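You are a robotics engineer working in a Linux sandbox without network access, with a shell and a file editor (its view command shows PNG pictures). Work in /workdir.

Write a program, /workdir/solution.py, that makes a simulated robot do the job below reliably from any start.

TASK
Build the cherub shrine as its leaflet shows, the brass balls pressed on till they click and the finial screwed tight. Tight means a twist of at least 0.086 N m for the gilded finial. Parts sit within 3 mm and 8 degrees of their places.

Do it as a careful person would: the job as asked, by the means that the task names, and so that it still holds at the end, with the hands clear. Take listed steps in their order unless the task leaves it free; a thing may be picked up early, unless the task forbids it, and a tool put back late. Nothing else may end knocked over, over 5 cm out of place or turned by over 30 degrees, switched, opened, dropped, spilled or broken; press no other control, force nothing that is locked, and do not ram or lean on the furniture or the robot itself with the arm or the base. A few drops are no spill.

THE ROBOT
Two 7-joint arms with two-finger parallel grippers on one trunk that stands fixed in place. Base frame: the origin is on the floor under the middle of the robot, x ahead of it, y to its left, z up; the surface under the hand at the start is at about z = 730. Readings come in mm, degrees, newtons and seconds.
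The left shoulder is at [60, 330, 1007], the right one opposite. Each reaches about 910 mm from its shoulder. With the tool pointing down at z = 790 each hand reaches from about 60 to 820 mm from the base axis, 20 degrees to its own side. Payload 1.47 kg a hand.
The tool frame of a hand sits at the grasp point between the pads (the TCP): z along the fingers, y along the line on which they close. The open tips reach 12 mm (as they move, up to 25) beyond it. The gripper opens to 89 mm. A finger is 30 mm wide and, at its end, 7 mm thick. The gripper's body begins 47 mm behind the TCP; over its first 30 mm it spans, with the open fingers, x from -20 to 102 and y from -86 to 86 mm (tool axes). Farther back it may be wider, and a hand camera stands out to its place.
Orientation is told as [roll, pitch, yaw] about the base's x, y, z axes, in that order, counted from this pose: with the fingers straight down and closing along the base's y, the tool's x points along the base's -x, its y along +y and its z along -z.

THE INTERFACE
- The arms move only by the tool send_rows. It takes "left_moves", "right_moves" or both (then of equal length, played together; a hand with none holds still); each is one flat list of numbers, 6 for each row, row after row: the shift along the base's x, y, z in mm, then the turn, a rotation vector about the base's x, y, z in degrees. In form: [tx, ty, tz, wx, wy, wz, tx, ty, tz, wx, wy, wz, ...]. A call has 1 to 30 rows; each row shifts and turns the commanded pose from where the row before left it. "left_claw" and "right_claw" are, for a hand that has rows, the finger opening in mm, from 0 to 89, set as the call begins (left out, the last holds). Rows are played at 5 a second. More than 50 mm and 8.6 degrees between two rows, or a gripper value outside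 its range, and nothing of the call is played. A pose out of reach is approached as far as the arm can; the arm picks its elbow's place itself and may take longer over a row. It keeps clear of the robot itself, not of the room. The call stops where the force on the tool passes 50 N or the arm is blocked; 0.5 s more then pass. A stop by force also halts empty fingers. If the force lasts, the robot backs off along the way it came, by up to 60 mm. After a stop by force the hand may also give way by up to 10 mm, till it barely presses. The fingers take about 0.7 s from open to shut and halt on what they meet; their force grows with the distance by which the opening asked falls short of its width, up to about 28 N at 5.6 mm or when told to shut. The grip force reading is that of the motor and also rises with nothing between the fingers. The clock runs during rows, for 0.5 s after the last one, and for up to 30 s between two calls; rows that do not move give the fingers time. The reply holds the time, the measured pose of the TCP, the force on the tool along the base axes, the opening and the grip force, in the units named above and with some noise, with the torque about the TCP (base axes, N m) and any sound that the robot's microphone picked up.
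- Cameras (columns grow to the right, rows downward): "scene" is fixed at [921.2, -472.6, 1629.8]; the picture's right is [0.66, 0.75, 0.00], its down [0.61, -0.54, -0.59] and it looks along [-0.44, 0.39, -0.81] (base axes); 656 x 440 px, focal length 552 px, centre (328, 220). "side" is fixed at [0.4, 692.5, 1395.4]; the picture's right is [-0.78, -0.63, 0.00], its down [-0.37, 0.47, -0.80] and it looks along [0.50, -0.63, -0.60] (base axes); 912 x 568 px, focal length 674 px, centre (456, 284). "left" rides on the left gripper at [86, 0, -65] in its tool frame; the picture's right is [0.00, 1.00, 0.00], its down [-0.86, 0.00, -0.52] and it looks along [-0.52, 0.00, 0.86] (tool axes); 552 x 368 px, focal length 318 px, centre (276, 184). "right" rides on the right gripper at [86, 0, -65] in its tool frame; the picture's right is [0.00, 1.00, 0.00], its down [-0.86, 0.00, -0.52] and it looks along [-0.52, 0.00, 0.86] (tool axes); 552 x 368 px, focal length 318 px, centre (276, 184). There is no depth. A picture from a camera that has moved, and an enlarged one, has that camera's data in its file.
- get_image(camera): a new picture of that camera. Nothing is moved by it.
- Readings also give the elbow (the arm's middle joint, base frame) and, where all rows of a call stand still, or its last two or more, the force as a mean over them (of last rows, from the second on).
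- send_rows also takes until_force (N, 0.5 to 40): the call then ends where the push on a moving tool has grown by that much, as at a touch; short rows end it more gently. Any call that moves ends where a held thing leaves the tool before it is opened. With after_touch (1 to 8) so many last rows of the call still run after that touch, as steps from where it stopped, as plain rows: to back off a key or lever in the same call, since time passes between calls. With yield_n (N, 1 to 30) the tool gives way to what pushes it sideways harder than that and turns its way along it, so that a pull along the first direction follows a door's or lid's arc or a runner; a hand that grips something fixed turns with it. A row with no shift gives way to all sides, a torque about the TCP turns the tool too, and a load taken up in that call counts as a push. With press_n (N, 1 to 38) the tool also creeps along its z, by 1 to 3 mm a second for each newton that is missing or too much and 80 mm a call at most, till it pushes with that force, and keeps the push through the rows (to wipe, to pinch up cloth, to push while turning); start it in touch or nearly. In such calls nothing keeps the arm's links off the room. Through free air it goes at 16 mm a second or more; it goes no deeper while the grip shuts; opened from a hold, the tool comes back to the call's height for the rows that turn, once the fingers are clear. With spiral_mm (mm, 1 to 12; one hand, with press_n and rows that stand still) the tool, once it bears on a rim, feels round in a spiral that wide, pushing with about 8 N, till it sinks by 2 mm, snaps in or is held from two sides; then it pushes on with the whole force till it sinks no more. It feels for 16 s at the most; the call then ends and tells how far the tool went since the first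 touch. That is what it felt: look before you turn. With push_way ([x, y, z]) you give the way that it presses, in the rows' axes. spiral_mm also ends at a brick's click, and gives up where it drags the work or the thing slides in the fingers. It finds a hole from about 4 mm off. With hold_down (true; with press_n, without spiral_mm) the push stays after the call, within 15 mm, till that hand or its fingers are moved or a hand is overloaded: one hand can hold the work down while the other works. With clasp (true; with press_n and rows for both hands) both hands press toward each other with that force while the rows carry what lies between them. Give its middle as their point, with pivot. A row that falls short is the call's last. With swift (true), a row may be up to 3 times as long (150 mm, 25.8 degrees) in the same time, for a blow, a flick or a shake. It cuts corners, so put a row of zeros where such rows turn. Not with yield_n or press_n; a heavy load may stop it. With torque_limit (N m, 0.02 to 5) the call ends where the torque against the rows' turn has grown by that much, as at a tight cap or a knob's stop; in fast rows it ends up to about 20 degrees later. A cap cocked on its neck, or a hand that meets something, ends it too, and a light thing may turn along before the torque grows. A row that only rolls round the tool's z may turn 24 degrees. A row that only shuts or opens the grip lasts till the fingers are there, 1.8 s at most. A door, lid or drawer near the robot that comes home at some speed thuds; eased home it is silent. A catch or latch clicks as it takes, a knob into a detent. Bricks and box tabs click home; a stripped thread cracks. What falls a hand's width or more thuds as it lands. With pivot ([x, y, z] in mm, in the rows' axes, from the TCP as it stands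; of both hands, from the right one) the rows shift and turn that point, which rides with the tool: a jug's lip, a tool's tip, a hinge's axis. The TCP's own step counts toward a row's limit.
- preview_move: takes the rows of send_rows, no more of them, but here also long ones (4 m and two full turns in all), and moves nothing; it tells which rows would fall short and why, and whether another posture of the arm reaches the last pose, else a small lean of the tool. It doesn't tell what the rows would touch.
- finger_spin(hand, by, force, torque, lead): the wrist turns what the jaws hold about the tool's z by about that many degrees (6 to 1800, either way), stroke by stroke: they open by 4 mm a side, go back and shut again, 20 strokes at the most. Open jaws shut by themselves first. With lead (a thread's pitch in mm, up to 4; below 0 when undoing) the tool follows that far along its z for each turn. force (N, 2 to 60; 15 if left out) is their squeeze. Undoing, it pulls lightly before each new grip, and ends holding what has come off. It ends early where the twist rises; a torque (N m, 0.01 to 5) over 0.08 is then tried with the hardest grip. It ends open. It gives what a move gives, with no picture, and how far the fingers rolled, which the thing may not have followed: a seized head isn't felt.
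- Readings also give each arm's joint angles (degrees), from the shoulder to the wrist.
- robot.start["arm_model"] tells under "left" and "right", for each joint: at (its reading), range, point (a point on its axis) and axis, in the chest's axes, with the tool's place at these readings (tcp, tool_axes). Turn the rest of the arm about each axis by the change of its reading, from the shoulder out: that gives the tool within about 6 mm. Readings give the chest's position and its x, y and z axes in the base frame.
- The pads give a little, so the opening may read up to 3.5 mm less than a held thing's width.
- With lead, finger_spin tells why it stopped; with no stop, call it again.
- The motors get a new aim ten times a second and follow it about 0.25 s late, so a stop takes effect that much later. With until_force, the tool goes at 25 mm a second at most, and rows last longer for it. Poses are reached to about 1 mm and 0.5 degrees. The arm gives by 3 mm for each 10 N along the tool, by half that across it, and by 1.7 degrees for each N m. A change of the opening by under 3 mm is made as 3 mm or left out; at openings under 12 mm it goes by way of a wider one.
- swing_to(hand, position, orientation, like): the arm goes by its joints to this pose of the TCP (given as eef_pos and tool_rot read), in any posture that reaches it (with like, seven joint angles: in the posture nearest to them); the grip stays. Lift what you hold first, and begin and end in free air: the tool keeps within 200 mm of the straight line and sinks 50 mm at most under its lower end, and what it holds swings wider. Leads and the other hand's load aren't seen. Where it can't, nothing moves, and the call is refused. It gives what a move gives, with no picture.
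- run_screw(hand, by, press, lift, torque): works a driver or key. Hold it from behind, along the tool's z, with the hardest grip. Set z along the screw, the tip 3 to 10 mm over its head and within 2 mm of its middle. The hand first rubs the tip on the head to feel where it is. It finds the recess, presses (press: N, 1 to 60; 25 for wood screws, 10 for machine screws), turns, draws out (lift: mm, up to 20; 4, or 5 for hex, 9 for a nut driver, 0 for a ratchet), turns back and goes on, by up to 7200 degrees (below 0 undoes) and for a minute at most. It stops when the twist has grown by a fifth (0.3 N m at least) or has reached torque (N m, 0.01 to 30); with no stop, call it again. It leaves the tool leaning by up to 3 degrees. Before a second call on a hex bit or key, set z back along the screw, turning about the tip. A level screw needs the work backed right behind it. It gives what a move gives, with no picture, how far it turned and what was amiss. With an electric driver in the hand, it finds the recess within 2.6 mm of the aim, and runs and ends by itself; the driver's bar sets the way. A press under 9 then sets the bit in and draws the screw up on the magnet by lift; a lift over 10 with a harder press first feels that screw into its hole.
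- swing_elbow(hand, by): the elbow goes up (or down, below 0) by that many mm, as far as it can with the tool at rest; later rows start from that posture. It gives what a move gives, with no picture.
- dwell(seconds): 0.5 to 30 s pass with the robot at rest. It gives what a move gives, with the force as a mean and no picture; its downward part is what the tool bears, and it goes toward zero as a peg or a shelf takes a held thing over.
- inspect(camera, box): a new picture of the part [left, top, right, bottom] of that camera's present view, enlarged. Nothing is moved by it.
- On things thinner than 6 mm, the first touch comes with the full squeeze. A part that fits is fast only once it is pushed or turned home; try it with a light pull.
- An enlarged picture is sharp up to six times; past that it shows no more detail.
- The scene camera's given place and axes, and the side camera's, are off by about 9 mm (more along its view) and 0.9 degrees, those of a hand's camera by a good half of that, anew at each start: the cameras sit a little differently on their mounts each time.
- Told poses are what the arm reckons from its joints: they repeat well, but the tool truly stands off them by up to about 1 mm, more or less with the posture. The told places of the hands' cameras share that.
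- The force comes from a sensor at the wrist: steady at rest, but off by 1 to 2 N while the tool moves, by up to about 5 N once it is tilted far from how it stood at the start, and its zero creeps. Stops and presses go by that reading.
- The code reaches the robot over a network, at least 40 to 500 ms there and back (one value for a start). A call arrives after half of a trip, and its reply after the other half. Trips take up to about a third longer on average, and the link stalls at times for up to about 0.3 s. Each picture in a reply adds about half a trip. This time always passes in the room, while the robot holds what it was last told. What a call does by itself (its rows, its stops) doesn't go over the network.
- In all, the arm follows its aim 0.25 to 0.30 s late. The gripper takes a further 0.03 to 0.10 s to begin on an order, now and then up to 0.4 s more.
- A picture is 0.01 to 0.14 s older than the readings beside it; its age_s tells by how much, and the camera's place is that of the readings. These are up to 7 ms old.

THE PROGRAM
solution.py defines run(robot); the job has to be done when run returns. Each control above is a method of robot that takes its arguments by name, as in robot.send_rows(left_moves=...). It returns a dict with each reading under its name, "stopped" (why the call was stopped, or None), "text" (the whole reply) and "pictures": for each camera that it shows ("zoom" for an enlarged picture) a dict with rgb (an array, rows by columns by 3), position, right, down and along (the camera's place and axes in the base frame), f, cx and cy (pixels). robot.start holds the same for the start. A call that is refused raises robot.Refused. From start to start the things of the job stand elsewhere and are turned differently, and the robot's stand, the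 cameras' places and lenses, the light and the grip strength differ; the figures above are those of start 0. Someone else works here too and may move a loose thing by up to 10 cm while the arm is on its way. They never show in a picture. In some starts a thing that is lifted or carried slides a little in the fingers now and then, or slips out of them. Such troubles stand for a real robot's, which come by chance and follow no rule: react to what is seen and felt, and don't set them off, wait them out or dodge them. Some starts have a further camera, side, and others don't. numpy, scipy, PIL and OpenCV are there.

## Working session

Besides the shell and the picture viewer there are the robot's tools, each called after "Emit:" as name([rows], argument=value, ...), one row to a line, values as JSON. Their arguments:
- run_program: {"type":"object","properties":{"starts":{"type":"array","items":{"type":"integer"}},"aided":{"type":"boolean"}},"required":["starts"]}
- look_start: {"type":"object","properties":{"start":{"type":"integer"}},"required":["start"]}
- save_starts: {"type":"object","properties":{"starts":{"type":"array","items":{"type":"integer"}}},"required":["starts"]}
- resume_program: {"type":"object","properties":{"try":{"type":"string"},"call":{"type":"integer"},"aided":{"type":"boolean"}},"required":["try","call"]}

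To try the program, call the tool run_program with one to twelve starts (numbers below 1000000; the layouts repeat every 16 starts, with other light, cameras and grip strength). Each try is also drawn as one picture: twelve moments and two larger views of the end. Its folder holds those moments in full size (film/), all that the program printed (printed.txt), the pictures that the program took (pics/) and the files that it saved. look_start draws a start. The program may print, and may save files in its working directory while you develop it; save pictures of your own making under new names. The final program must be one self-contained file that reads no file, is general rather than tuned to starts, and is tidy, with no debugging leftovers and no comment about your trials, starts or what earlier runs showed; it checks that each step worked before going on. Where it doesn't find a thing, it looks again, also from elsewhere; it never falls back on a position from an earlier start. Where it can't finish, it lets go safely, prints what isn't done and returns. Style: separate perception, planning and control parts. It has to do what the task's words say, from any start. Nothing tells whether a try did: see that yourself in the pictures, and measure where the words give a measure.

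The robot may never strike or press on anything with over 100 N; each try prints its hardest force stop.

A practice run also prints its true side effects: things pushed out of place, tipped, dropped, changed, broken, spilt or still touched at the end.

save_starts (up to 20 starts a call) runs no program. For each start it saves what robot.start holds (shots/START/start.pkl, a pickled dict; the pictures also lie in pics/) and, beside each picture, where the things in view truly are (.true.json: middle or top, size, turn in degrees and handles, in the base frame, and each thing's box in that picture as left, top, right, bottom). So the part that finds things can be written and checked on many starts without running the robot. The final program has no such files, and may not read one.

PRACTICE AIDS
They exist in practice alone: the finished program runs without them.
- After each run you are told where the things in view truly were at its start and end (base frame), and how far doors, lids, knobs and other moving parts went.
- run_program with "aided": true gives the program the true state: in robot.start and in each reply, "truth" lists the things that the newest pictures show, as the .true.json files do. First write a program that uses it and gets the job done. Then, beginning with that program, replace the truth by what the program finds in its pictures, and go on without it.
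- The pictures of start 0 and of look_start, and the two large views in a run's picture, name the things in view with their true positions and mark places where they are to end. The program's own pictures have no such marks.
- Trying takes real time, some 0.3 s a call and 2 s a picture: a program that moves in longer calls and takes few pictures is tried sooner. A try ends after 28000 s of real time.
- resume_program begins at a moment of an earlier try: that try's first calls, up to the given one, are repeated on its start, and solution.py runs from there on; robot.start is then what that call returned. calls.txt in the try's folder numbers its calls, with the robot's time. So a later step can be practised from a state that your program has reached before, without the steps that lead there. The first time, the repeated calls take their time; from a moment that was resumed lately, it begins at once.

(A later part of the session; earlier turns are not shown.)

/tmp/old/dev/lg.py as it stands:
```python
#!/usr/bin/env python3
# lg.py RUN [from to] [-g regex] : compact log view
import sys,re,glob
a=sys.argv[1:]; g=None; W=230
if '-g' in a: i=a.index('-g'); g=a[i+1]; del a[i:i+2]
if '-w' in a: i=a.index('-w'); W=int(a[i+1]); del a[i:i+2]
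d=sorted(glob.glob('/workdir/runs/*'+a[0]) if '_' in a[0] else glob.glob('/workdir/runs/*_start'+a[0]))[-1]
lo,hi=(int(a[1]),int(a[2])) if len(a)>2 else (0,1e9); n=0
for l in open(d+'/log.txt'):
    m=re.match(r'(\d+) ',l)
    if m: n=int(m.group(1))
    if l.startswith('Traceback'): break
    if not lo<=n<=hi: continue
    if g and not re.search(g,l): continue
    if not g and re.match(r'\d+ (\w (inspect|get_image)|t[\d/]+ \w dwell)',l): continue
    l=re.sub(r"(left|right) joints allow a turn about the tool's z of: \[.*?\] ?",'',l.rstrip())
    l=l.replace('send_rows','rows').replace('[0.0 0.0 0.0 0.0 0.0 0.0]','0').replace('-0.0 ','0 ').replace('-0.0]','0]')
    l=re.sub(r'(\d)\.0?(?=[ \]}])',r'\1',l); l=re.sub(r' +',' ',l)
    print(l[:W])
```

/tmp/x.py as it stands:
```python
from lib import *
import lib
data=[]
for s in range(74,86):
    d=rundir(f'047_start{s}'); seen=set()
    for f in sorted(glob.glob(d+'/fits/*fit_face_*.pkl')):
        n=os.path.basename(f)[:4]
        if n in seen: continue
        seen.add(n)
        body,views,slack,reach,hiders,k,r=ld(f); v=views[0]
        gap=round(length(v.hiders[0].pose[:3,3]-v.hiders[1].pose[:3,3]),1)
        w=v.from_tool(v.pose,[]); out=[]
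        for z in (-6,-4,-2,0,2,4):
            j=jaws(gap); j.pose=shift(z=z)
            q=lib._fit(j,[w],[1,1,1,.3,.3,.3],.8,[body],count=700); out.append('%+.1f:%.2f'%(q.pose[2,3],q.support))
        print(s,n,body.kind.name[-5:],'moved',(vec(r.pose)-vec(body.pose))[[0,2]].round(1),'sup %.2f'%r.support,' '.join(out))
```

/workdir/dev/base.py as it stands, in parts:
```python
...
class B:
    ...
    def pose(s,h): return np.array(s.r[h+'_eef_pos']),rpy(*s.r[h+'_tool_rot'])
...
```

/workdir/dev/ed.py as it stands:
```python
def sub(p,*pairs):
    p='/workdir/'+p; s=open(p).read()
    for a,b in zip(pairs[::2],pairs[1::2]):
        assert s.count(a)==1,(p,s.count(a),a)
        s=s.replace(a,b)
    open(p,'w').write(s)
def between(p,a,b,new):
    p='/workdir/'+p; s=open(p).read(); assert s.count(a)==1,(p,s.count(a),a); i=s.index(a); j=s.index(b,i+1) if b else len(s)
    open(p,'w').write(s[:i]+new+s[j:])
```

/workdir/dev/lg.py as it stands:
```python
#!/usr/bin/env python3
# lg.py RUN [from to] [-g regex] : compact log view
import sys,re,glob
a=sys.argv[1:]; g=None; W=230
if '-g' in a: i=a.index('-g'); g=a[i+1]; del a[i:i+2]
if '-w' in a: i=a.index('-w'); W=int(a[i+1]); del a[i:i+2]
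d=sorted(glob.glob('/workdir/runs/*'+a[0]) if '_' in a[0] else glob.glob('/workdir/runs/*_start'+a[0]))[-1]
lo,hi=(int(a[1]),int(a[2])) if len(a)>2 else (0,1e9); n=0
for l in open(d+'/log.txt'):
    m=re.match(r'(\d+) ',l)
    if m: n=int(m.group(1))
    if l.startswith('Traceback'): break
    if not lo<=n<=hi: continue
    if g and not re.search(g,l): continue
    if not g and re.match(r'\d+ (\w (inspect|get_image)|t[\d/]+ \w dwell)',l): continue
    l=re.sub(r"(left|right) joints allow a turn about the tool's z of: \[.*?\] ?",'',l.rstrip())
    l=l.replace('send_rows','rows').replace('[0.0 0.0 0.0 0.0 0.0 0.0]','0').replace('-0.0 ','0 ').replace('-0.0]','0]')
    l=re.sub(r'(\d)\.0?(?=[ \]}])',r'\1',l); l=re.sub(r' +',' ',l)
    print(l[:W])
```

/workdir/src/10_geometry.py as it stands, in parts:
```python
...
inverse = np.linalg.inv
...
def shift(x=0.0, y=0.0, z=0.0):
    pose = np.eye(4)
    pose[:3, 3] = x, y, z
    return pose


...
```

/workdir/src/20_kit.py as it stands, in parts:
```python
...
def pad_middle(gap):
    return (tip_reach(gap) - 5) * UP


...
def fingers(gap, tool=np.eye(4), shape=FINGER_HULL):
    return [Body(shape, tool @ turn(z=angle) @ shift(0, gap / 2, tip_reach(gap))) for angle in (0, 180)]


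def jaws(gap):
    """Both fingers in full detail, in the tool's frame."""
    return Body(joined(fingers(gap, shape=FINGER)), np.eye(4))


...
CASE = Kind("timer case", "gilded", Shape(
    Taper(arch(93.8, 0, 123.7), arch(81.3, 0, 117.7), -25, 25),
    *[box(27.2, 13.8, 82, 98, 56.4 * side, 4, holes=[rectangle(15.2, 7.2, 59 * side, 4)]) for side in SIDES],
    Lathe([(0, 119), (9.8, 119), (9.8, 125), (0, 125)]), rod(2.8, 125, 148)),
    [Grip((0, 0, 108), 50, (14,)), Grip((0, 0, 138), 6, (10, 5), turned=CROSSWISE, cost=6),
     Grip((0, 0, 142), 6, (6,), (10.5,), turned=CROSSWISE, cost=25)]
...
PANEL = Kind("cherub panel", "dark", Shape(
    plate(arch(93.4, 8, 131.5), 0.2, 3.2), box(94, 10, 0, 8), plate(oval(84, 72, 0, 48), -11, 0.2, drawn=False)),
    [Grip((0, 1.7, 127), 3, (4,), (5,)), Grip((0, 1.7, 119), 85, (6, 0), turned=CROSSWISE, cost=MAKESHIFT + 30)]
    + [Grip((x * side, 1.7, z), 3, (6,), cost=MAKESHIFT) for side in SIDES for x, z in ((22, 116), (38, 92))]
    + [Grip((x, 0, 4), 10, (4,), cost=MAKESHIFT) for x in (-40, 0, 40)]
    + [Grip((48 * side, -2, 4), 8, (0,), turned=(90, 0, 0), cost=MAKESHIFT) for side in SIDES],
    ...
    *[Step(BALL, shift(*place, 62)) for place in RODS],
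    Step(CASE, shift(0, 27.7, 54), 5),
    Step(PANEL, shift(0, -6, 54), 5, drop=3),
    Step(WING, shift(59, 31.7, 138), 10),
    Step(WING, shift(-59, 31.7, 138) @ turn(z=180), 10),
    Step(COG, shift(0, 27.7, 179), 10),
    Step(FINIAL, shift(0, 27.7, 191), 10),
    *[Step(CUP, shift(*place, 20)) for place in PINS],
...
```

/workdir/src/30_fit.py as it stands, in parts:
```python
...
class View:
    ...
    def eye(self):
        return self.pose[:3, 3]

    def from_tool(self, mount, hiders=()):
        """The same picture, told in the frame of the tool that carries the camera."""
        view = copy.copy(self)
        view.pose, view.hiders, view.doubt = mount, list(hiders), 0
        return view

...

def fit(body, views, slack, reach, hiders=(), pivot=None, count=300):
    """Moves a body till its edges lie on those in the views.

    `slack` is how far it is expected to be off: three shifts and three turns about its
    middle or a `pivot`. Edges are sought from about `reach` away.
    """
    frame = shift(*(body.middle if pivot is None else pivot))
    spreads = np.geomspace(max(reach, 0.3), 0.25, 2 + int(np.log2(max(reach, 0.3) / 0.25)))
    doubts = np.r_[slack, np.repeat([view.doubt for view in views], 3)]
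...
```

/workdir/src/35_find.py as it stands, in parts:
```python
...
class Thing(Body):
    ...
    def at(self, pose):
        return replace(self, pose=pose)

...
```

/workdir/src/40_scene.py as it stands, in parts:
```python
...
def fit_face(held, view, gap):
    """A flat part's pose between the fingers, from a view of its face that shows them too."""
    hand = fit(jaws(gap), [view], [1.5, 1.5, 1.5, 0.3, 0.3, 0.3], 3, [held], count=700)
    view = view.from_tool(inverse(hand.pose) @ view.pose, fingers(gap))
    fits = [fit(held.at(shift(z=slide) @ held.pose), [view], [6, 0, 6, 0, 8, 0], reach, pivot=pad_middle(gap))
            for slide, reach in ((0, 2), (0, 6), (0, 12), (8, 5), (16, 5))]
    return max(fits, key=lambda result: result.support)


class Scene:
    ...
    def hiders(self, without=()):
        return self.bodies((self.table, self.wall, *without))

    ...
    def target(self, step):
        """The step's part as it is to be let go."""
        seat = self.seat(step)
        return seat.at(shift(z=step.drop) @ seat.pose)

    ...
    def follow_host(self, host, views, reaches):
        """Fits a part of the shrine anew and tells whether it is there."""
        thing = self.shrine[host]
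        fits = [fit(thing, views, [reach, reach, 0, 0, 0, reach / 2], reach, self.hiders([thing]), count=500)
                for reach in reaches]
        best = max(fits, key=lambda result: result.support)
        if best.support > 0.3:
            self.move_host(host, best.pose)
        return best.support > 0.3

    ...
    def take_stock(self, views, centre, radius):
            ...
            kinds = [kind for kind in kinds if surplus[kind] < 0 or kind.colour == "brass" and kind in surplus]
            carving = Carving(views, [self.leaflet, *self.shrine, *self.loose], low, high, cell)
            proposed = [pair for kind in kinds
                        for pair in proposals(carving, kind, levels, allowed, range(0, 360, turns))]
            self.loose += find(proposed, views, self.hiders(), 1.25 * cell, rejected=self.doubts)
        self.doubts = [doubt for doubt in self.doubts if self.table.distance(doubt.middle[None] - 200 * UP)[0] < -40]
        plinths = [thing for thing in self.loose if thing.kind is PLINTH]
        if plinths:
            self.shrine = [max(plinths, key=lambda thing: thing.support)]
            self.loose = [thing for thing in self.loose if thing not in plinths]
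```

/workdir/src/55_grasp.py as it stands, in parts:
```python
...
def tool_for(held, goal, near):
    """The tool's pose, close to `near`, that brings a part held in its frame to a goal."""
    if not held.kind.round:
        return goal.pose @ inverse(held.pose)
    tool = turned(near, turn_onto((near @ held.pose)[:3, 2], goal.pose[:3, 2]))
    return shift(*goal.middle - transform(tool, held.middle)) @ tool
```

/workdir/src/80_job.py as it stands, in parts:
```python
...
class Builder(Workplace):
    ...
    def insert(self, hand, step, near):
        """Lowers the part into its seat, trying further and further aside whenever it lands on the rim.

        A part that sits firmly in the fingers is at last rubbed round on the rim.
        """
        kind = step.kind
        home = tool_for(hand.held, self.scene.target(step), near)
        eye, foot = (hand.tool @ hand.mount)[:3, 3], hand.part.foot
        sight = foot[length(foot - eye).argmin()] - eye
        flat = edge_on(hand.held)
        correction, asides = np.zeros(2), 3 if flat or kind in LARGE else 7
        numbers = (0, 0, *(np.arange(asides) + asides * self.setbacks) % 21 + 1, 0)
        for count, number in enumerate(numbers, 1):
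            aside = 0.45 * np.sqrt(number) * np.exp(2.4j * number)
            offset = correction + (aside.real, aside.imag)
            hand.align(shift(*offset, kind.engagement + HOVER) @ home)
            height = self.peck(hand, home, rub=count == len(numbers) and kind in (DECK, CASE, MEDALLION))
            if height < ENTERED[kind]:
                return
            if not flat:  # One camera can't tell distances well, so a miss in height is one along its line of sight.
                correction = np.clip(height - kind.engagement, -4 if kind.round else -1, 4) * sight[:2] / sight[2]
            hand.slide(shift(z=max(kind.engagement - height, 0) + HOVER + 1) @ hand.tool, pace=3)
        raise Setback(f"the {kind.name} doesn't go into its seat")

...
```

```bash
cd /workdir; python3 - <<'E'
import sys; sys.path.insert(0,'dev')
from ed import *
sub('src/40_scene.py','''    hand = fit(jaws(gap), [view], [1.5, 1.5, 1.5, 0.3, 0.3, 0.3], 3, [held], count=700)
    view = view.from_tool(inverse(hand.pose) @ view.pose, fingers(gap))
    fits = [fit(held.at(shift(z=slide) @ held.pose), [view], [6, 0, 6, 0, 8, 0], reach, pivot=pad_middle(gap))
            for slide, reach in ((0, 2), (0, 6), (0, 12), (8, 5), (16, 5))]
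    return max(fits, key=lambda result: result.support)
''','''    def fit_jaws(pose, reach):
        return fit(replace(jaws(gap), pose=pose), [view], [1.5, 1.5, 1.5, 0.3, 0.3, 0.3], reach, [held], count=700)

    rough = fit_jaws(np.eye(4), 3).pose  # A finger's shadow may have been taken for its tip.
    hand = best_borne(fit_jaws(shift(z=slide) @ rough, 0.8) for slide in (-3, 0, 3))
    view = view.from_tool(inverse(hand.pose) @ view.pose, fingers(gap))
    return best_borne(
        fit(held.at(shift(z=slide) @ held.pose), [view], [6, 0, 6, 0, 8, 0], reach, pivot=pad_middle(gap))
        for slide, reach in ((0, 2), (0, 6), (0, 12), (8, 5), (16, 5)))
''','''        fits = [fit(thing, views, [reach, reach, 0, 0, 0, reach / 2], reach, self.hiders([thing]), count=500)
                for reach in reaches]
        best = max(fits, key=lambda result: result.support)
''','''        best = best_borne(fit(thing, views, [reach, reach, 0, 0, 0, reach / 2], reach, self.hiders([thing]), count=500)
                          for reach in reaches)
''','''max(plinths, key=lambda thing: thing.support)''','''best_borne(plinths)''')
sub('src/30_fit.py','''def fit(body, views''','''def best_borne(results):
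    return max(results, key=lambda result: result.support)


def fit(body, views''')
sub('src/20_kit.py',"shift(0, 27.7, 54)","shift(0, 28.3, 54)","shift(0, -6, 54)","shift(0, -5.7, 54)","shift(59, 31.7, 138)","shift(59, 32.3, 138)","shift(-59, 31.7, 138)","shift(-59, 32.3, 138)","shift(0, 27.7, 179)","shift(0, 28.3, 179)","shift(0, 27.7, 191)","shift(0, 28.3, 191)")
sub('src/80_job.py','''        kind = step.kind
        home = tool_for(hand.held, self.scene.target(step), near)
''','''        kind, target = step.kind, self.scene.target(step)
        home = tool_for(hand.held, target, near)
        axes = target.pose[:2, :2] * (1, 1.8 if kind in (CASE, PANEL) else 1)  # These fit closely only in depth.
''',"offset = correction + (aside.real, aside.imag)","offset = correction + axes @ (aside.real, aside.imag)")
E
cd dev; sed -i 's/^        for z in (-6.*/        q=fit_face(body,w,gap); out=[str((vec(q.pose)-vec(body.pose))[[0,2]].round(1))+" %.2f"%q.support]\n        for z in ():/' /tmp/x.py; python3 - < /tmp/x.py | grep panel; python3 lg.py 047_start78 64 76 -w 170| cut -c1-170; python3 lg.py 047_start75 285 295 -w 170| cut -c1-170;  python3 lg.py 047_start83 944 954 -w 170| cut -c1-170
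```

```text
74 0412 panel moved [-0.7 -5.2] sup 0.60 [-0.5 -1.3] 0.71
75 0433 panel moved [-1.7  0.2] sup 0.72 [-1.8  0.3] 0.66
76 0363 panel moved [ 0.3 -0.9] sup 0.75 [ 0.2 -1. ] 0.72
77 0363 panel moved [-1.1 -3.9] sup 0.73 [-1.1 -0.3] 0.76
77 0409 panel moved [0.5 2.8] sup 0.62 [0.6 6. ] 0.66
77 0486 panel moved [-1.2 -1.5] sup 0.65 [-1.5 -1.4] 0.66
78 0400 panel moved [-1.  -3.7] sup 0.73 [-1.3  0.1] 0.65
79 0344 panel moved [-2.4 -0.9] sup 0.70 [-2.3 -0.9] 0.71
80 0481 panel moved [-0.8 -4.5] sup 0.70 [-0.4  0.1] 0.75
81 0390 panel moved [-0.2  1.6] sup 0.76 [-0.3  1.7] 0.73
82 0336 panel moved [-0.2 -0.7] sup 0.74 [ 0.1 -0.6] 0.71
83 0620 panel moved [-1.9 -0.1] sup 0.73 [-1.9 -0.1] 0.67
83 0757 panel moved [-2.2  2.5] sup 0.73 [-2.7  2.6] 0.69
84 0372 panel moved [-1.3  0.6] sup 0.71 [-1.5  0.7] 0.66
85 0415 panel moved [-1.3 -0.1] sup 0.78 [-1.3 -0.1] 0.74
CK 67 stock
STOCK 19.8s {} plinth [396, 19, 777] up1 s0.76; cherub panel [619, -249, 807] up1 s0.68; medallion [541, -239, 764] up1 s0.65; wing [541, -120, 775] up1 s0.63; wing [611,
CK 67 do leg
MOVE left finial [327, -162, 752] up0 s0.47 -> [ 366 -197 759] cost 13.3 w 25.6 lean 17 53.0
68 t84/156 l swing_to -> [303.8 -164.9 836.5] [0.2 -17.1 6.3] F[0.2 -0.2 0.4] g14.8
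70 t86/157 l rows {moves: 2x0 claw: 36.6} -> [304 -164.6 836.6] [0.1 -17.1 6.4] F[0.1 -0.1 0.3] g36.8
 FIT 0071_001_pick_finial sup 0.39 ext 140 moved [ 2.49 1.24 1.23 -0.81 5.62 -0.01]
72 t88/159 l rows {moves: 2x[14.2 3.1 -16.8 -0.7 5.6 -0.2]} -> [317.4 -161.6 819.6] [-0.2 -11.4 6] F[-0.2 -0.1 0.4] g36.8
73 t92/162 l rows {until_force: 6 moves: 14x[10.7 1.2 -48.8 0.2 0 0.3]} -> [329.5 -160.4 771.3] [-0.3 -11.3 6.2] F[-0.1 -0.3 0.5] g36.8
74 t93/164 l rows {moves: 2x0 claw: 0} -> [328.8 -159.3 770.9] [0 -11.7 6.1] F[0 0 0.4] g0.0
>> Step 1: the fingers missed the finial.
CK 74 recover
75 t94/164 l rows {moves: 2x0 claw: 8} -> [328.8 -159.3 770.8] [0 -11.7 6.1] F[0 -0.2 0.5] g8.1
76 t96/166 l rows {moves: 6x[-14.1 -1.5 68.5 0 0 0]} -> [314.8 -161.5 839.4] [-0.1 -11.7 6.1] F[0.1 -0.1 0.3] g8.1
285 t444/548 l rows {press_n: 27 push_way: [0 0 -1] yield_n: 1.5 moves: 8x0} -> [525.8 169.1 848.7] [0 0 164.9] F[-2.4 0.4 25.3] g0 T[0.09 0.14 0] heard: snap
286 t446/557 l rows {press_n: 1 push_way: [0 0 -1] yield_n: 1.5 moves: 8x0} -> [520.5 171.1 849.1] [-0.1 -1.2 164.9] F[0.7 -0.4 0.4] g0 T[0.05 0.05 0]
287 t448/559 l rows {moves: 6x[1.4 -0.5 70 0 0 0]} -> [522.1 171 918.3] [-0.1 -1.2 164.9] F[0.3 0 -0.6] g0.0
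CK 287 do ball
MOVE left ball [388, -82, 751] up1 s0.85 -> [524 30 814] cost 0 w 19 lean 0 0.0
288 t450/561 l swing_to -> [387.5 -82 838.3] [0 -0.1 -179.8] F[0.5 -0.3 -0.4] g0.0
290 t453/563 l rows {moves: 2x0 claw: 30} -> [387.4 -82 838.4] [0.1 -0.1 -179.8] F[0.6 -0.3 -0.4] g30.0
 FIT 0291_088_pick_ball sup 0.75 ext 54 moved [ 0.51 -0.23 -0.04 0 -0 0.85]
 FIT 0291_089_pick_ball sup 0.32 ext 136 moved [ 1.61 0.03 -0.26 -0 0 4.51]
292 t454/564 l rows {moves: 2x[0.8 0.1 -19.9 0.1 -0.1 -0.2]} -> [388.7 -81.6 818.1] [0 -0.2 179.7] F[0.4 -0.4 -0.3] g30.0
293 t458/568 l rows {until_force: 6 moves: 14x[-0.5 -0.3 -49.6 0 -0.2 0.3]} -> [387.7 -82.7 769.2] [-0.3 0.3 -179.9] F[0.4 -0.3 -0.3] g30.0
294 t459/568 l rows {moves: 2x0 claw: 0} -> [387.7 -82.7 769.2] [-0.3 0.3 -179.9] F[0.6 -0.2 -0.3] g0.0
>> Step 7: the fingers missed the ball.
CK 294 recover
295 t460/569 l rows {moves: 2x0 claw: 8} -> [387.7 -82.7 769.2] [-0.3 0.3 -179.9] F[0.6 -0.3 -0.3] g8.0
944 t1877/2462 l rows {moves: 2x0 claw: 36.6} -> [592 48.9 965.2] [-0.4 1.3 74] F[0 0.9 -0.3] g35.6 stops so far: 1, the hardest at 50 N
945 t1879/2464 l rows {moves: 6x[0 1.7 70 0 0 0]} -> [592.3 50 1034.6] [-0.4 1.3 73.9] F[-0.2 0.8 -0.4] g35.6 stops so far: 1, the hardest at 50 N
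CK 945 do cup
MOVE right cup [465, -349, 742] up1 s0.63 -> [519 113 773] cost 5.7 w 22 lean 15 15.0
946 t1882/2466 l swing_to -> [284.2 425.1 1130.3] [0.2 0.3 -179.9] F[-0.2 0.5 0.2] g35.6 stops so far: 1, the hardest at 50 N
947 t1885/2468 r swing_to -> [454 -367.6 830.3] [0 -15.2 60] F[-1.3 -0.7 -0.5] g26.7 stops so far: 1, the hardest at 50 N
949 t1888/2469 r rows {moves: 2x0 claw: 33} -> [453.9 -368 830.2] [-0.1 -15.1 60] F[-1.4 -0.9 -0.7] g32.7 stops so far: 1, the hardest at 50 N
 FIT 0950_277_pick_cup sup 0.78 ext 226 moved [ 1.35 -0.18 0.3 0 -0 -2.04]
 FIT 0950_278_pick_cup sup 0.43 ext 210 moved [-0.08 -0.13 0.23 0 0 1.68]
951 t1890/2471 r rows {moves: 2x[3.9 4.4 -19.2 0 0.1 0]} -> [457.6 -363.2 810.7] [0 -15.2 60] F[-1.2 -1.3 -0.2] g32.7 stops so far: 1, the hardest at 50 N
952 t1893/2472 r rows {until_force: 6 moves: 13x[6.7 10.8 -48 -0.2 0.1 0]} -> [464.4 -352.5 762.7] [0.1 -14.7 60] F[-1 -0.8 -0.8] g32.7 stops so far: 1, the hardest at 50
953 t1895/2473 r rows {moves: 2x0 claw: 0} -> [464.4 -352.7 762.8] [0.1 -14.7 60] F[-0.9 -1 -0.9] g0 stops so far: 1, the hardest at 50 N
>> Step 16: the fingers missed the cup.
CK 953 recover
954 t1896/2474 r rows {moves: 2x0 claw: 8} -> [464.4 -352.7 762.8] [0.1 -14.7 60] F[-1 -0.8 -0.8] g8.1 stops so far: 1, the hardest at 50 N
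```

```bash
cd /workdir/dev; grep -n "stops so far" ../runs/047_start83/log.txt | head -2 | cut -c1-330; python3 lg.py 047_start83 612 760 -g 'MOVE|>>|STOCK|stopped|claw: 0' -w 200 | cut -c1-200; ls ../runs/047_start83/ck | grep fallen
```

```text
951:657 t1186/1636 l send_rows {moves: 2x[0.0 0.0 0.0 0.0 0.0 0.0] claw: 0.0} -> [441.2 -14.7 775.2] [-33.0 -0.3 88.7] F[0.4 -0.3 5.7] g0.0 T[0.0 -0.07 -0.05] stops so far: 1, the hardest at 50 N stopped in row 2 (left hand): the force on the tool passed its limit at 50 N (the readings are from after the stop)
954:658 t1188/1642 l send_rows {moves: 2x[0.0 0.0 0.0 0.0 0.0 0.0] claw: 8.0} -> [440.8 -14.7 775.8] [-33.0 -0.3 88.7] F[-0.8 0.7 2.0] g7.6  stops so far: 1, the hardest at 50 N
613 t1097/1560 r rows {moves: 2x0 claw: 0} -> [672.5 -248 890] [0.3 0 -89.7] F[-1.4 -0.7 -0.2] g2.4
622 t1118/1580 r swing_to -> [469.7 45.6 988.5] [-0.2 -0.4 -93.4] F[-1.8 -1.1 -0.9] g0 T[0.15 -0.28 -0.02] heard: thud stopped (right hand): the held thing left the tool
>> Step 11: the cherub panel slipped out of the fingers.
STOCK 1.5s {'cherub panel': -1} plinth [564, 46, 777] up1 s0.77; finial [414, 99, 755] up0 s0.43
>> fallen r170 cherub panel [503, 33, 787] up0.6 s0.57
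>> fallen r20 cherub panel [505, 33, 786] up0.6 s0.64
MOVE left cherub panel [505, 33, 786] up0.6 s0.64 -> [ 430 0 1080] cost 460.4 w 8 lean 33 48.0
656 t1185/1632 l rows {until_force: 2 moves: 8x[2.8 -1.1 -4.3 0 0.1 0]} -> [440.3 -13 771.3] [-32.7 -0.4 88.7] F[-0.1 0.3 0.1] g19.2 T[-0.04 -0.02 -0.03] stopped in row 5 (left hand): TOUCH
657 t1186/1636 l rows {moves: 2x0 claw: 0} -> [441.2 -14.7 775.2] [-33 -0.3 88.7] F[0.4 -0.3 5.7] g0 T[0 -0.07 -0.05] stops so far: 1, the hardest at 50 N stopped in row 2 (left hand): the force on th
>> Step 11: the fingers missed the cherub panel.
STOCK 1.4s {'cherub panel': -1} plinth [564, 46, 777] up1 s0.77; finial [414, 99, 755] up0 s0.43
>> fallen r170 cherub panel [507, 34, 779] up0.6 s0.61
>> fallen r20 cherub panel [503, 34, 785] up0.6 s0.64
MOVE left cherub panel [503, 34, 785] up0.6 s0.64 -> [ 430 0 1080] cost 460.4 w 8 lean 32 48.0
687 t1247/1688 l rows {until_force: 2 moves: 7x[2 -0.1 -3.7 0 -0.1 0.1]} -> [438.7 -13.6 771.5] [-31.8 -0.4 88.9] F[-0.1 0.1 0] g18.9 T[-0.03 0.01 -0.04] stops so far: 1, the hardest at 50 N stopped i
688 t1248/1691 l rows {moves: 2x0 claw: 0} -> [438.8 -13.7 771.5] [-31.8 -0.4 88.8] F[0 0 0.2] g8.4 stops so far: 1, the hardest at 50 N
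691 t1256/1699 l swing_to -> [455.1 12.9 936.4] [-32.9 -0.9 108.3] F[0.1 0.6 -0.7] g0 T[-0.06 -0.02 -0.06] heard: thud stops so far: 1, the hardest at 50 N stopped (left hand): the held thing left the
>> Step 11: the cherub panel slipped out of the fingers.
STOCK 3.0s {} plinth [564, 46, 777] up1 s0.77; finial [414, 99, 755] up0 s0.43; cherub panel [544, 17, 769] up0.2 s0.43
>> fallen r20 None
>> fallen r170 cherub panel [506, 160, 757] up0 s0.68
>> fallen r20 cherub panel [504, 162, 763] up0 s0.75
MOVE left cherub panel [504, 162, 763] up0 s0.75 -> [ 430 0 1080] cost 457.8 w 8 lean 19 32.0
735 t1348/1768 l rows {until_force: 2 moves: 8x[1.5 -0.8 -4.9 0.2 0.1 -0.1]} -> [424.7 145.3 771.2] [2.1 19.5 143.3] F[-0.3 0.7 0.5] g18.9 T[-0.06 -0.01 -0.03] stops so far: 1, the hardest at 50 N sto
736 t1350/1772 l rows {moves: 2x0 claw: 0} -> [425.4 144.5 771] [2.1 19.4 142.8] F[-0.2 0.2 0.1] g8.4 stops so far: 1, the hardest at 50 N
748 t1373/1791 r rows {moves: 2x0 claw: 0} -> [465.1 -61.8 1121.2] [-58.2 8.1 -145.9] F[-1.5 -1.2 0.1] g2.4 stops so far: 1, the hardest at 50 N
0078_fallen.pkl
0373_fallen.pkl
0423_fallen.pkl
0517_fallen.pkl
0637_fallen.pkl
0647_fallen.pkl
0671_fallen.pkl
0680_fallen.pkl
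0717_fallen.pkl
0726_fallen.pkl
0976_fallen.pkl
```

```bash
cd /workdir/dev; cat t_noway.py; cat t_rough.py; ls noway | wc -l; ls noway | tr '\n' ' '; cd ..; cat src/50_arm.py | head -75
```

```text
# random flat resting poses of a slipped part -> is there a way?  t_noway.py SEED N [kinds]
from lib import *
rng=np.random.default_rng(int(sys.argv[1])); st=load(17)['start']; arms=[Arm(x,st) for x in('left','right')]
ks=[i for i,s in enumerate(STEPS) if i and (not sys.argv[3:] or any(a in s.kind.name for a in sys.argv[3:]))]
for it in range(int(sys.argv[2])):
    s=rng.integers(16,32); n=ks[it%len(ks)]; sc=ld(f'/workdir/dev/sc{s}.pkl'); kind=STEPS[n].kind
    for k,c in sc.surplus().items():
        for t in sorted([t for t in sc.loose if t.kind is k],key=lambda t:t.support)[:max(c,0)]: sc.loose.remove(t)
    t=None
    for k in range(1,n+1):
        c=[t for t in sc.loose if t.kind is STEPS[k].kind]; t=c[rng.integers(len(c))] if c else None
        if t: sc.loose.remove(t)
        if k<n: sc.shrine.append(sc.seat(STEPS[k]))
    if not t: continue
    rests={COG:[STANDING,UPENDED],DECK:[STANDING]*3+[UPENDED],MEDALLION:[LYING,ON_ITS_BACK]}.get(kind,list(kind.rests)+[LYING]*2*(kind.round))
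    for _ in range(500):
        f=rng.uniform()**2; p=t.middle*(1-f)+f*sc.seat(STEPS[n]).middle+rng.normal(size=3)*(110 if kind.round else 55)
        th=t.at(turn(z=rng.uniform(0,360))@resting(kind,rests[rng.integers(len(rests))])); th=th.at(shift(*(p-th.middle)*(1,1,0))@th.pose)
        onb=sc.board.distance(np.array([[*p[:2],735]]))[0]<0
        th=th.at(shift(z=LEVELS[int(onb)])@th.pose); m=np.r_[th.corners,th.middle+samples_of(th.shape)[1]@th.pose[:3,:3].T]
        if sc.table.distance(np.array([[*p[:2],600]]))[0]<-10 and min(b.distance(m,5).min() for b in sc.bodies())>-0.4: break
    else: continue
    sc.loose.append(th); t0=time.time(); pl=Planner(sc,arms,STEPS[n].kind,sc.target(STEPS[n])); m=pl.first_move([th])
    w={g.width for a in arms for g,c in zip(grasps_of(kind),pl._access(a,th,th,equivalents)[0]) if np.isfinite(c)}
    print(sys.argv[1],it,s,n,desc(th),'board' if onb else 'table',transform(inverse(sc.board.pose),th.middle)[:2].round(),'%.0f'%m.cost,w if np.isinf(m.cost) else '','%.0fs'%(time.time()-t0),flush=True)
    if np.isinf(m.cost): dump((sc,th,n),f'/workdir/dev/noway/{sys.argv[1]}_{it}.pkl')
from lib import *
st=load(17)['start']; arms=[Arm(x,st) for x in('left','right')]
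for f in sorted(glob.glob('noway/*.pkl')):
    sc,t,n=ld(f); t0=time.time(); pl=Planner(sc,arms,t.kind); m=pl.rough_pick(t); out=''
    if np.isfinite(m.cost):
        sc.loose.remove(t); held=t.at(inverse(m.grasp.tool)); pl.holding(m.arm,t,m.grasp); g=pl.laying(m.arm,m.pick,held)
        tip=transform(m.pick,[(16,0,tip_reach(m.grasp.width)),(-16,0,tip_reach(m.grasp.width))])[:,2].min()-t.corners[:,2].min()
        out='w%d gc%.0f lean%.0f tip%.1f '%(m.grasp.width,m.grasp.cost,angle_between(m.pick[:3,2],-UP),tip)
        if g is not None:
            t2=t.at(g@held.pose); sc.loose.append(t2); out+='z%.0f then %.0f'%(t2.corners[:,2].min(),Planner(sc,arms,STEPS[n].kind,sc.target(STEPS[n])).first_move([t2]).cost)
    print(f[6:-4],t.kind.name[-6:],'up%.0f'%t.pose[2,2],'%.0f'%m.cost,out,flush=True)
38
1_0.pkl 1_10.pkl 1_103.pkl 1_112.pkl 1_113.pkl 1_114.pkl 1_116.pkl 1_26.pkl 1_33.pkl 1_37.pkl 1_41.pkl 1_46.pkl 1_47.pkl 1_50.pkl 1_51.pkl 1_58.pkl 1_6.pkl 1_66.pkl 1_74.pkl 1_79.pkl 1_80.pkl 1_82.pkl 2_100.pkl 2_105.pkl 2_110.pkl 2_111.pkl 2_117.pkl 2_12.pkl 2_25.pkl 2_27.pkl 2_40.pkl 2_43.pkl 2_46.pkl 2_48.pkl 2_67.pkl 2_68.pkl 2_71.pkl 2_94.pkl # ---------------------------------------------------------------------------
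# Planning: the arms' kinematics and the room that they need
# ---------------------------------------------------------------------------


def signed_angle(first, second, axis):
    return np.degrees(np.arctan2((np.cross(first, second) * axis).sum(-1), (first * second).sum(-1)))


def carried_balls(tools, balls):
    """Balls given in the tool's frame, as they stand at each of many tool poses."""
    placed = np.empty((len(tools), len(balls), 4))
    placed[..., :3] = balls[:, :3] @ tools[:, :3, :3].transpose(0, 2, 1) + tools[:, None, :3, 3]
    placed[..., 3] = balls[:, 3]
    return placed


def clearance(balls, bodies, enough):
    """For each set of balls, the least room to any of the bodies, up to `enough`."""
    room = np.full(len(balls), float(enough))
    if not len(balls):
        return room
    flat = balls.reshape(-1, 4)
    x, y, z, radius = np.ascontiguousarray(flat.T)
    radius = radius + enough
    lows, highs = (x - radius, y - radius, z - radius), (x + radius, y + radius)
    for body in bodies:
        low, high = body.bounds
        near = np.flatnonzero((lows[2] < high[2]) & (lows[0] < high[0]) & (lows[1] < high[1])
                              & (highs[0] > low[0]) & (highs[1] > low[1]))
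        if len(near):
            gaps = body.distance(flat[near, :3], radius[near]) - flat[near, 3]
            np.minimum.at(room, near // balls.shape[1], gaps)
    return room


class Arm:
    """One arm's kinematics. All methods work on many poses or postures at once.

    `shunned` are postures that the robot would not take or that led to trouble.
    """

    FOLDED = np.array([[0, 0, 0, 180, 0, 0, 0]])

    def __init__(self, side, start):
        model = start["arm_model"][side]
        chest, tool = np.eye(4), np.eye(4)
        chest[:3] = np.c_[np.transpose(start["chest axes"]), start["chest position"]]
        tool[:3] = np.c_[np.transpose(model["tool_axes"]), model["tcp"]]
        axes, points = unit(model["axis"]) @ chest[:3, :3].T, transform(chest, model["point"])
        self.side, self.limits, self.shunned = side, np.transpose(model["range"]), []
        self._given, self._tool = np.array(model["at"]), chest @ tool
        self._twists = np.zeros((7, 4, 4))
        self._twists[:, :3, :3] = np.cross(np.eye(3), axes[:, None])
        self._twists[:, :3, 3] = np.cross(points, axes)

        folded = np.concatenate(self._links(self.FOLDED))
        axes = np.einsum("jab,jb->ja", folded[:, :3, :3], axes)
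        self.shoulder, elbow, wrist = (transform(folded[joint], points[joint]) for joint in (1, 3, 5))
        tool = folded[6] @ self._tool
        self._signs = np.sign(axes[range(7), (2, 1, 2, 1, 2, 1, 2)]) * (1, 1, 1, -1, -1, 1, -1)
        self._upper, self._lower, self._last = np.diff([self.shoulder, elbow, wrist, tool[:3, 3]], axis=0) @ (1, 0, 1j)
        self._roll = signed_angle(np.array([0, 1, 0]), tool[:3, 1], -UP)
        covers = {1: [(self.shoulder + (0, 0, z), 85) for z in (100, 200)],
                  3: [(elbow, 95), (elbow + (70, 0, -50), 65), (wrist + (0, 0, 200), 65), (wrist + (0, 0, 120), 70)],
                  4: [(wrist + (0, 40 * side, z), 52) for side in SIDES for z in (0, 60)],
                  5: [(wrist + (self._last.real, 0, z), 55) for z in (0, -35)]}
        self._covers = {joint: np.array([(*transform(inverse(folded[joint]), centre), radius)
                                         for centre, radius in balls]) for joint, balls in covers.items()}

        self.outward = np.sign(self.shoulder[1])
        self.rest = shift(285, 425 * self.outward, 1130) @ turn(z=180) @ DOWN
        self.column = Body(Shape(rod(80, -400, -105)), shift(*self.shoulder))
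        self.parked = self.body(self.postures(self.rest[None])[0][0])
```

```bash
cd /workdir/dev; (timeout 550 python3 t_noway.py 3 40 panel > /tmp/a.txt 2>&1 &  timeout 550 python3 t_noway.py 4 40 panel > /tmp/b.txt 2>&1; wait); cat /tmp/a.txt /tmp/b.txt | awk '{print}' | grep -c . ; cat /tmp/a.txt /tmp/b.txt | grep inf
```

```text
80
3 5 28 11 cherub panel [555, -186, 750] up0.0 s0.58 board [  63. -287.] inf set() 2s
3 6 21 11 cherub panel [681, -210, 750] up0.0 s0.52 board [ 143. -260.] inf set() 2s
3 11 17 11 cherub panel [629, -85, 750] up0.0 s0.62 board [ 137. -135.] inf set() 2s
3 13 22 11 cherub panel [697, -282, 738] up0.0 s0.73 table [ 210. -232.] inf set() 1s
3 16 26 11 cherub panel [727, -304, 738] up0.0 s0.67 table [ 235. -305.] inf set() 2s
3 26 16 11 cherub panel [614, -351, 750] up0.0 s0.65 board [ 132. -301.] inf set() 2s
3 30 20 11 cherub panel [750, -349, 750] up0.0 s0.61 board [ 111. -349.] inf set() 2s
3 36 26 11 cherub panel [648, -275, 750] up0.0 s0.67 board [ 157. -276.] inf set() 2s
3 37 17 11 cherub panel [618, -213, 750] up0.0 s0.62 board [ 127. -262.] inf set() 2s
3 38 26 11 cherub panel [533, -263, 750] up0.0 s0.67 board [  42. -264.] inf set() 2s
4 11 19 11 cherub panel [602, -211, 750] up0.0 s0.42 board [  61. -261.] inf set() 2s
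4 20 24 11 cherub panel [495, -203, 750] up0.0 s0.58 board [  55. -303.] inf set() 2s
4 29 21 11 cherub panel [655, -245, 750] up0.0 s0.52 board [ 117. -294.] inf set() 2s
```

```bash
cd /workdir; ls; wc -l src/*.py; df -h /workdir | tail -1; cat dev/mk.sh
```

```text
bak
dev
pics
runs
shots
solution.py
src
start0
    15 src/00_head.py
   289 src/10_geometry.py
   241 src/20_kit.py
   176 src/30_fit.py
   256 src/35_find.py
   182 src/37_tumble.py
   240 src/40_scene.py
   149 src/50_arm.py
   366 src/55_grasp.py
   103 src/58_route.py
   224 src/70_hand.py
   195 src/75_look.py
   400 src/80_job.py
  2836 total
/dev/vda        252G   14G   68G  17% /
#!/bin/bash
# mk.sh [final | extra.py ...]
cd /workdir
python3 - "$@" <<'P'
import glob,sys
s='\n\n'.join(open(f).read().strip('\n')+'\n' for f in sorted(glob.glob('src/*.py')))
if sys.argv[1:]!=['final']: s+=''.join(open(f).read() for f in ['dev/harness.py']+sys.argv[1:])
open('solution.py','w').write(s); compile(s,'solution.py','exec')
P
```

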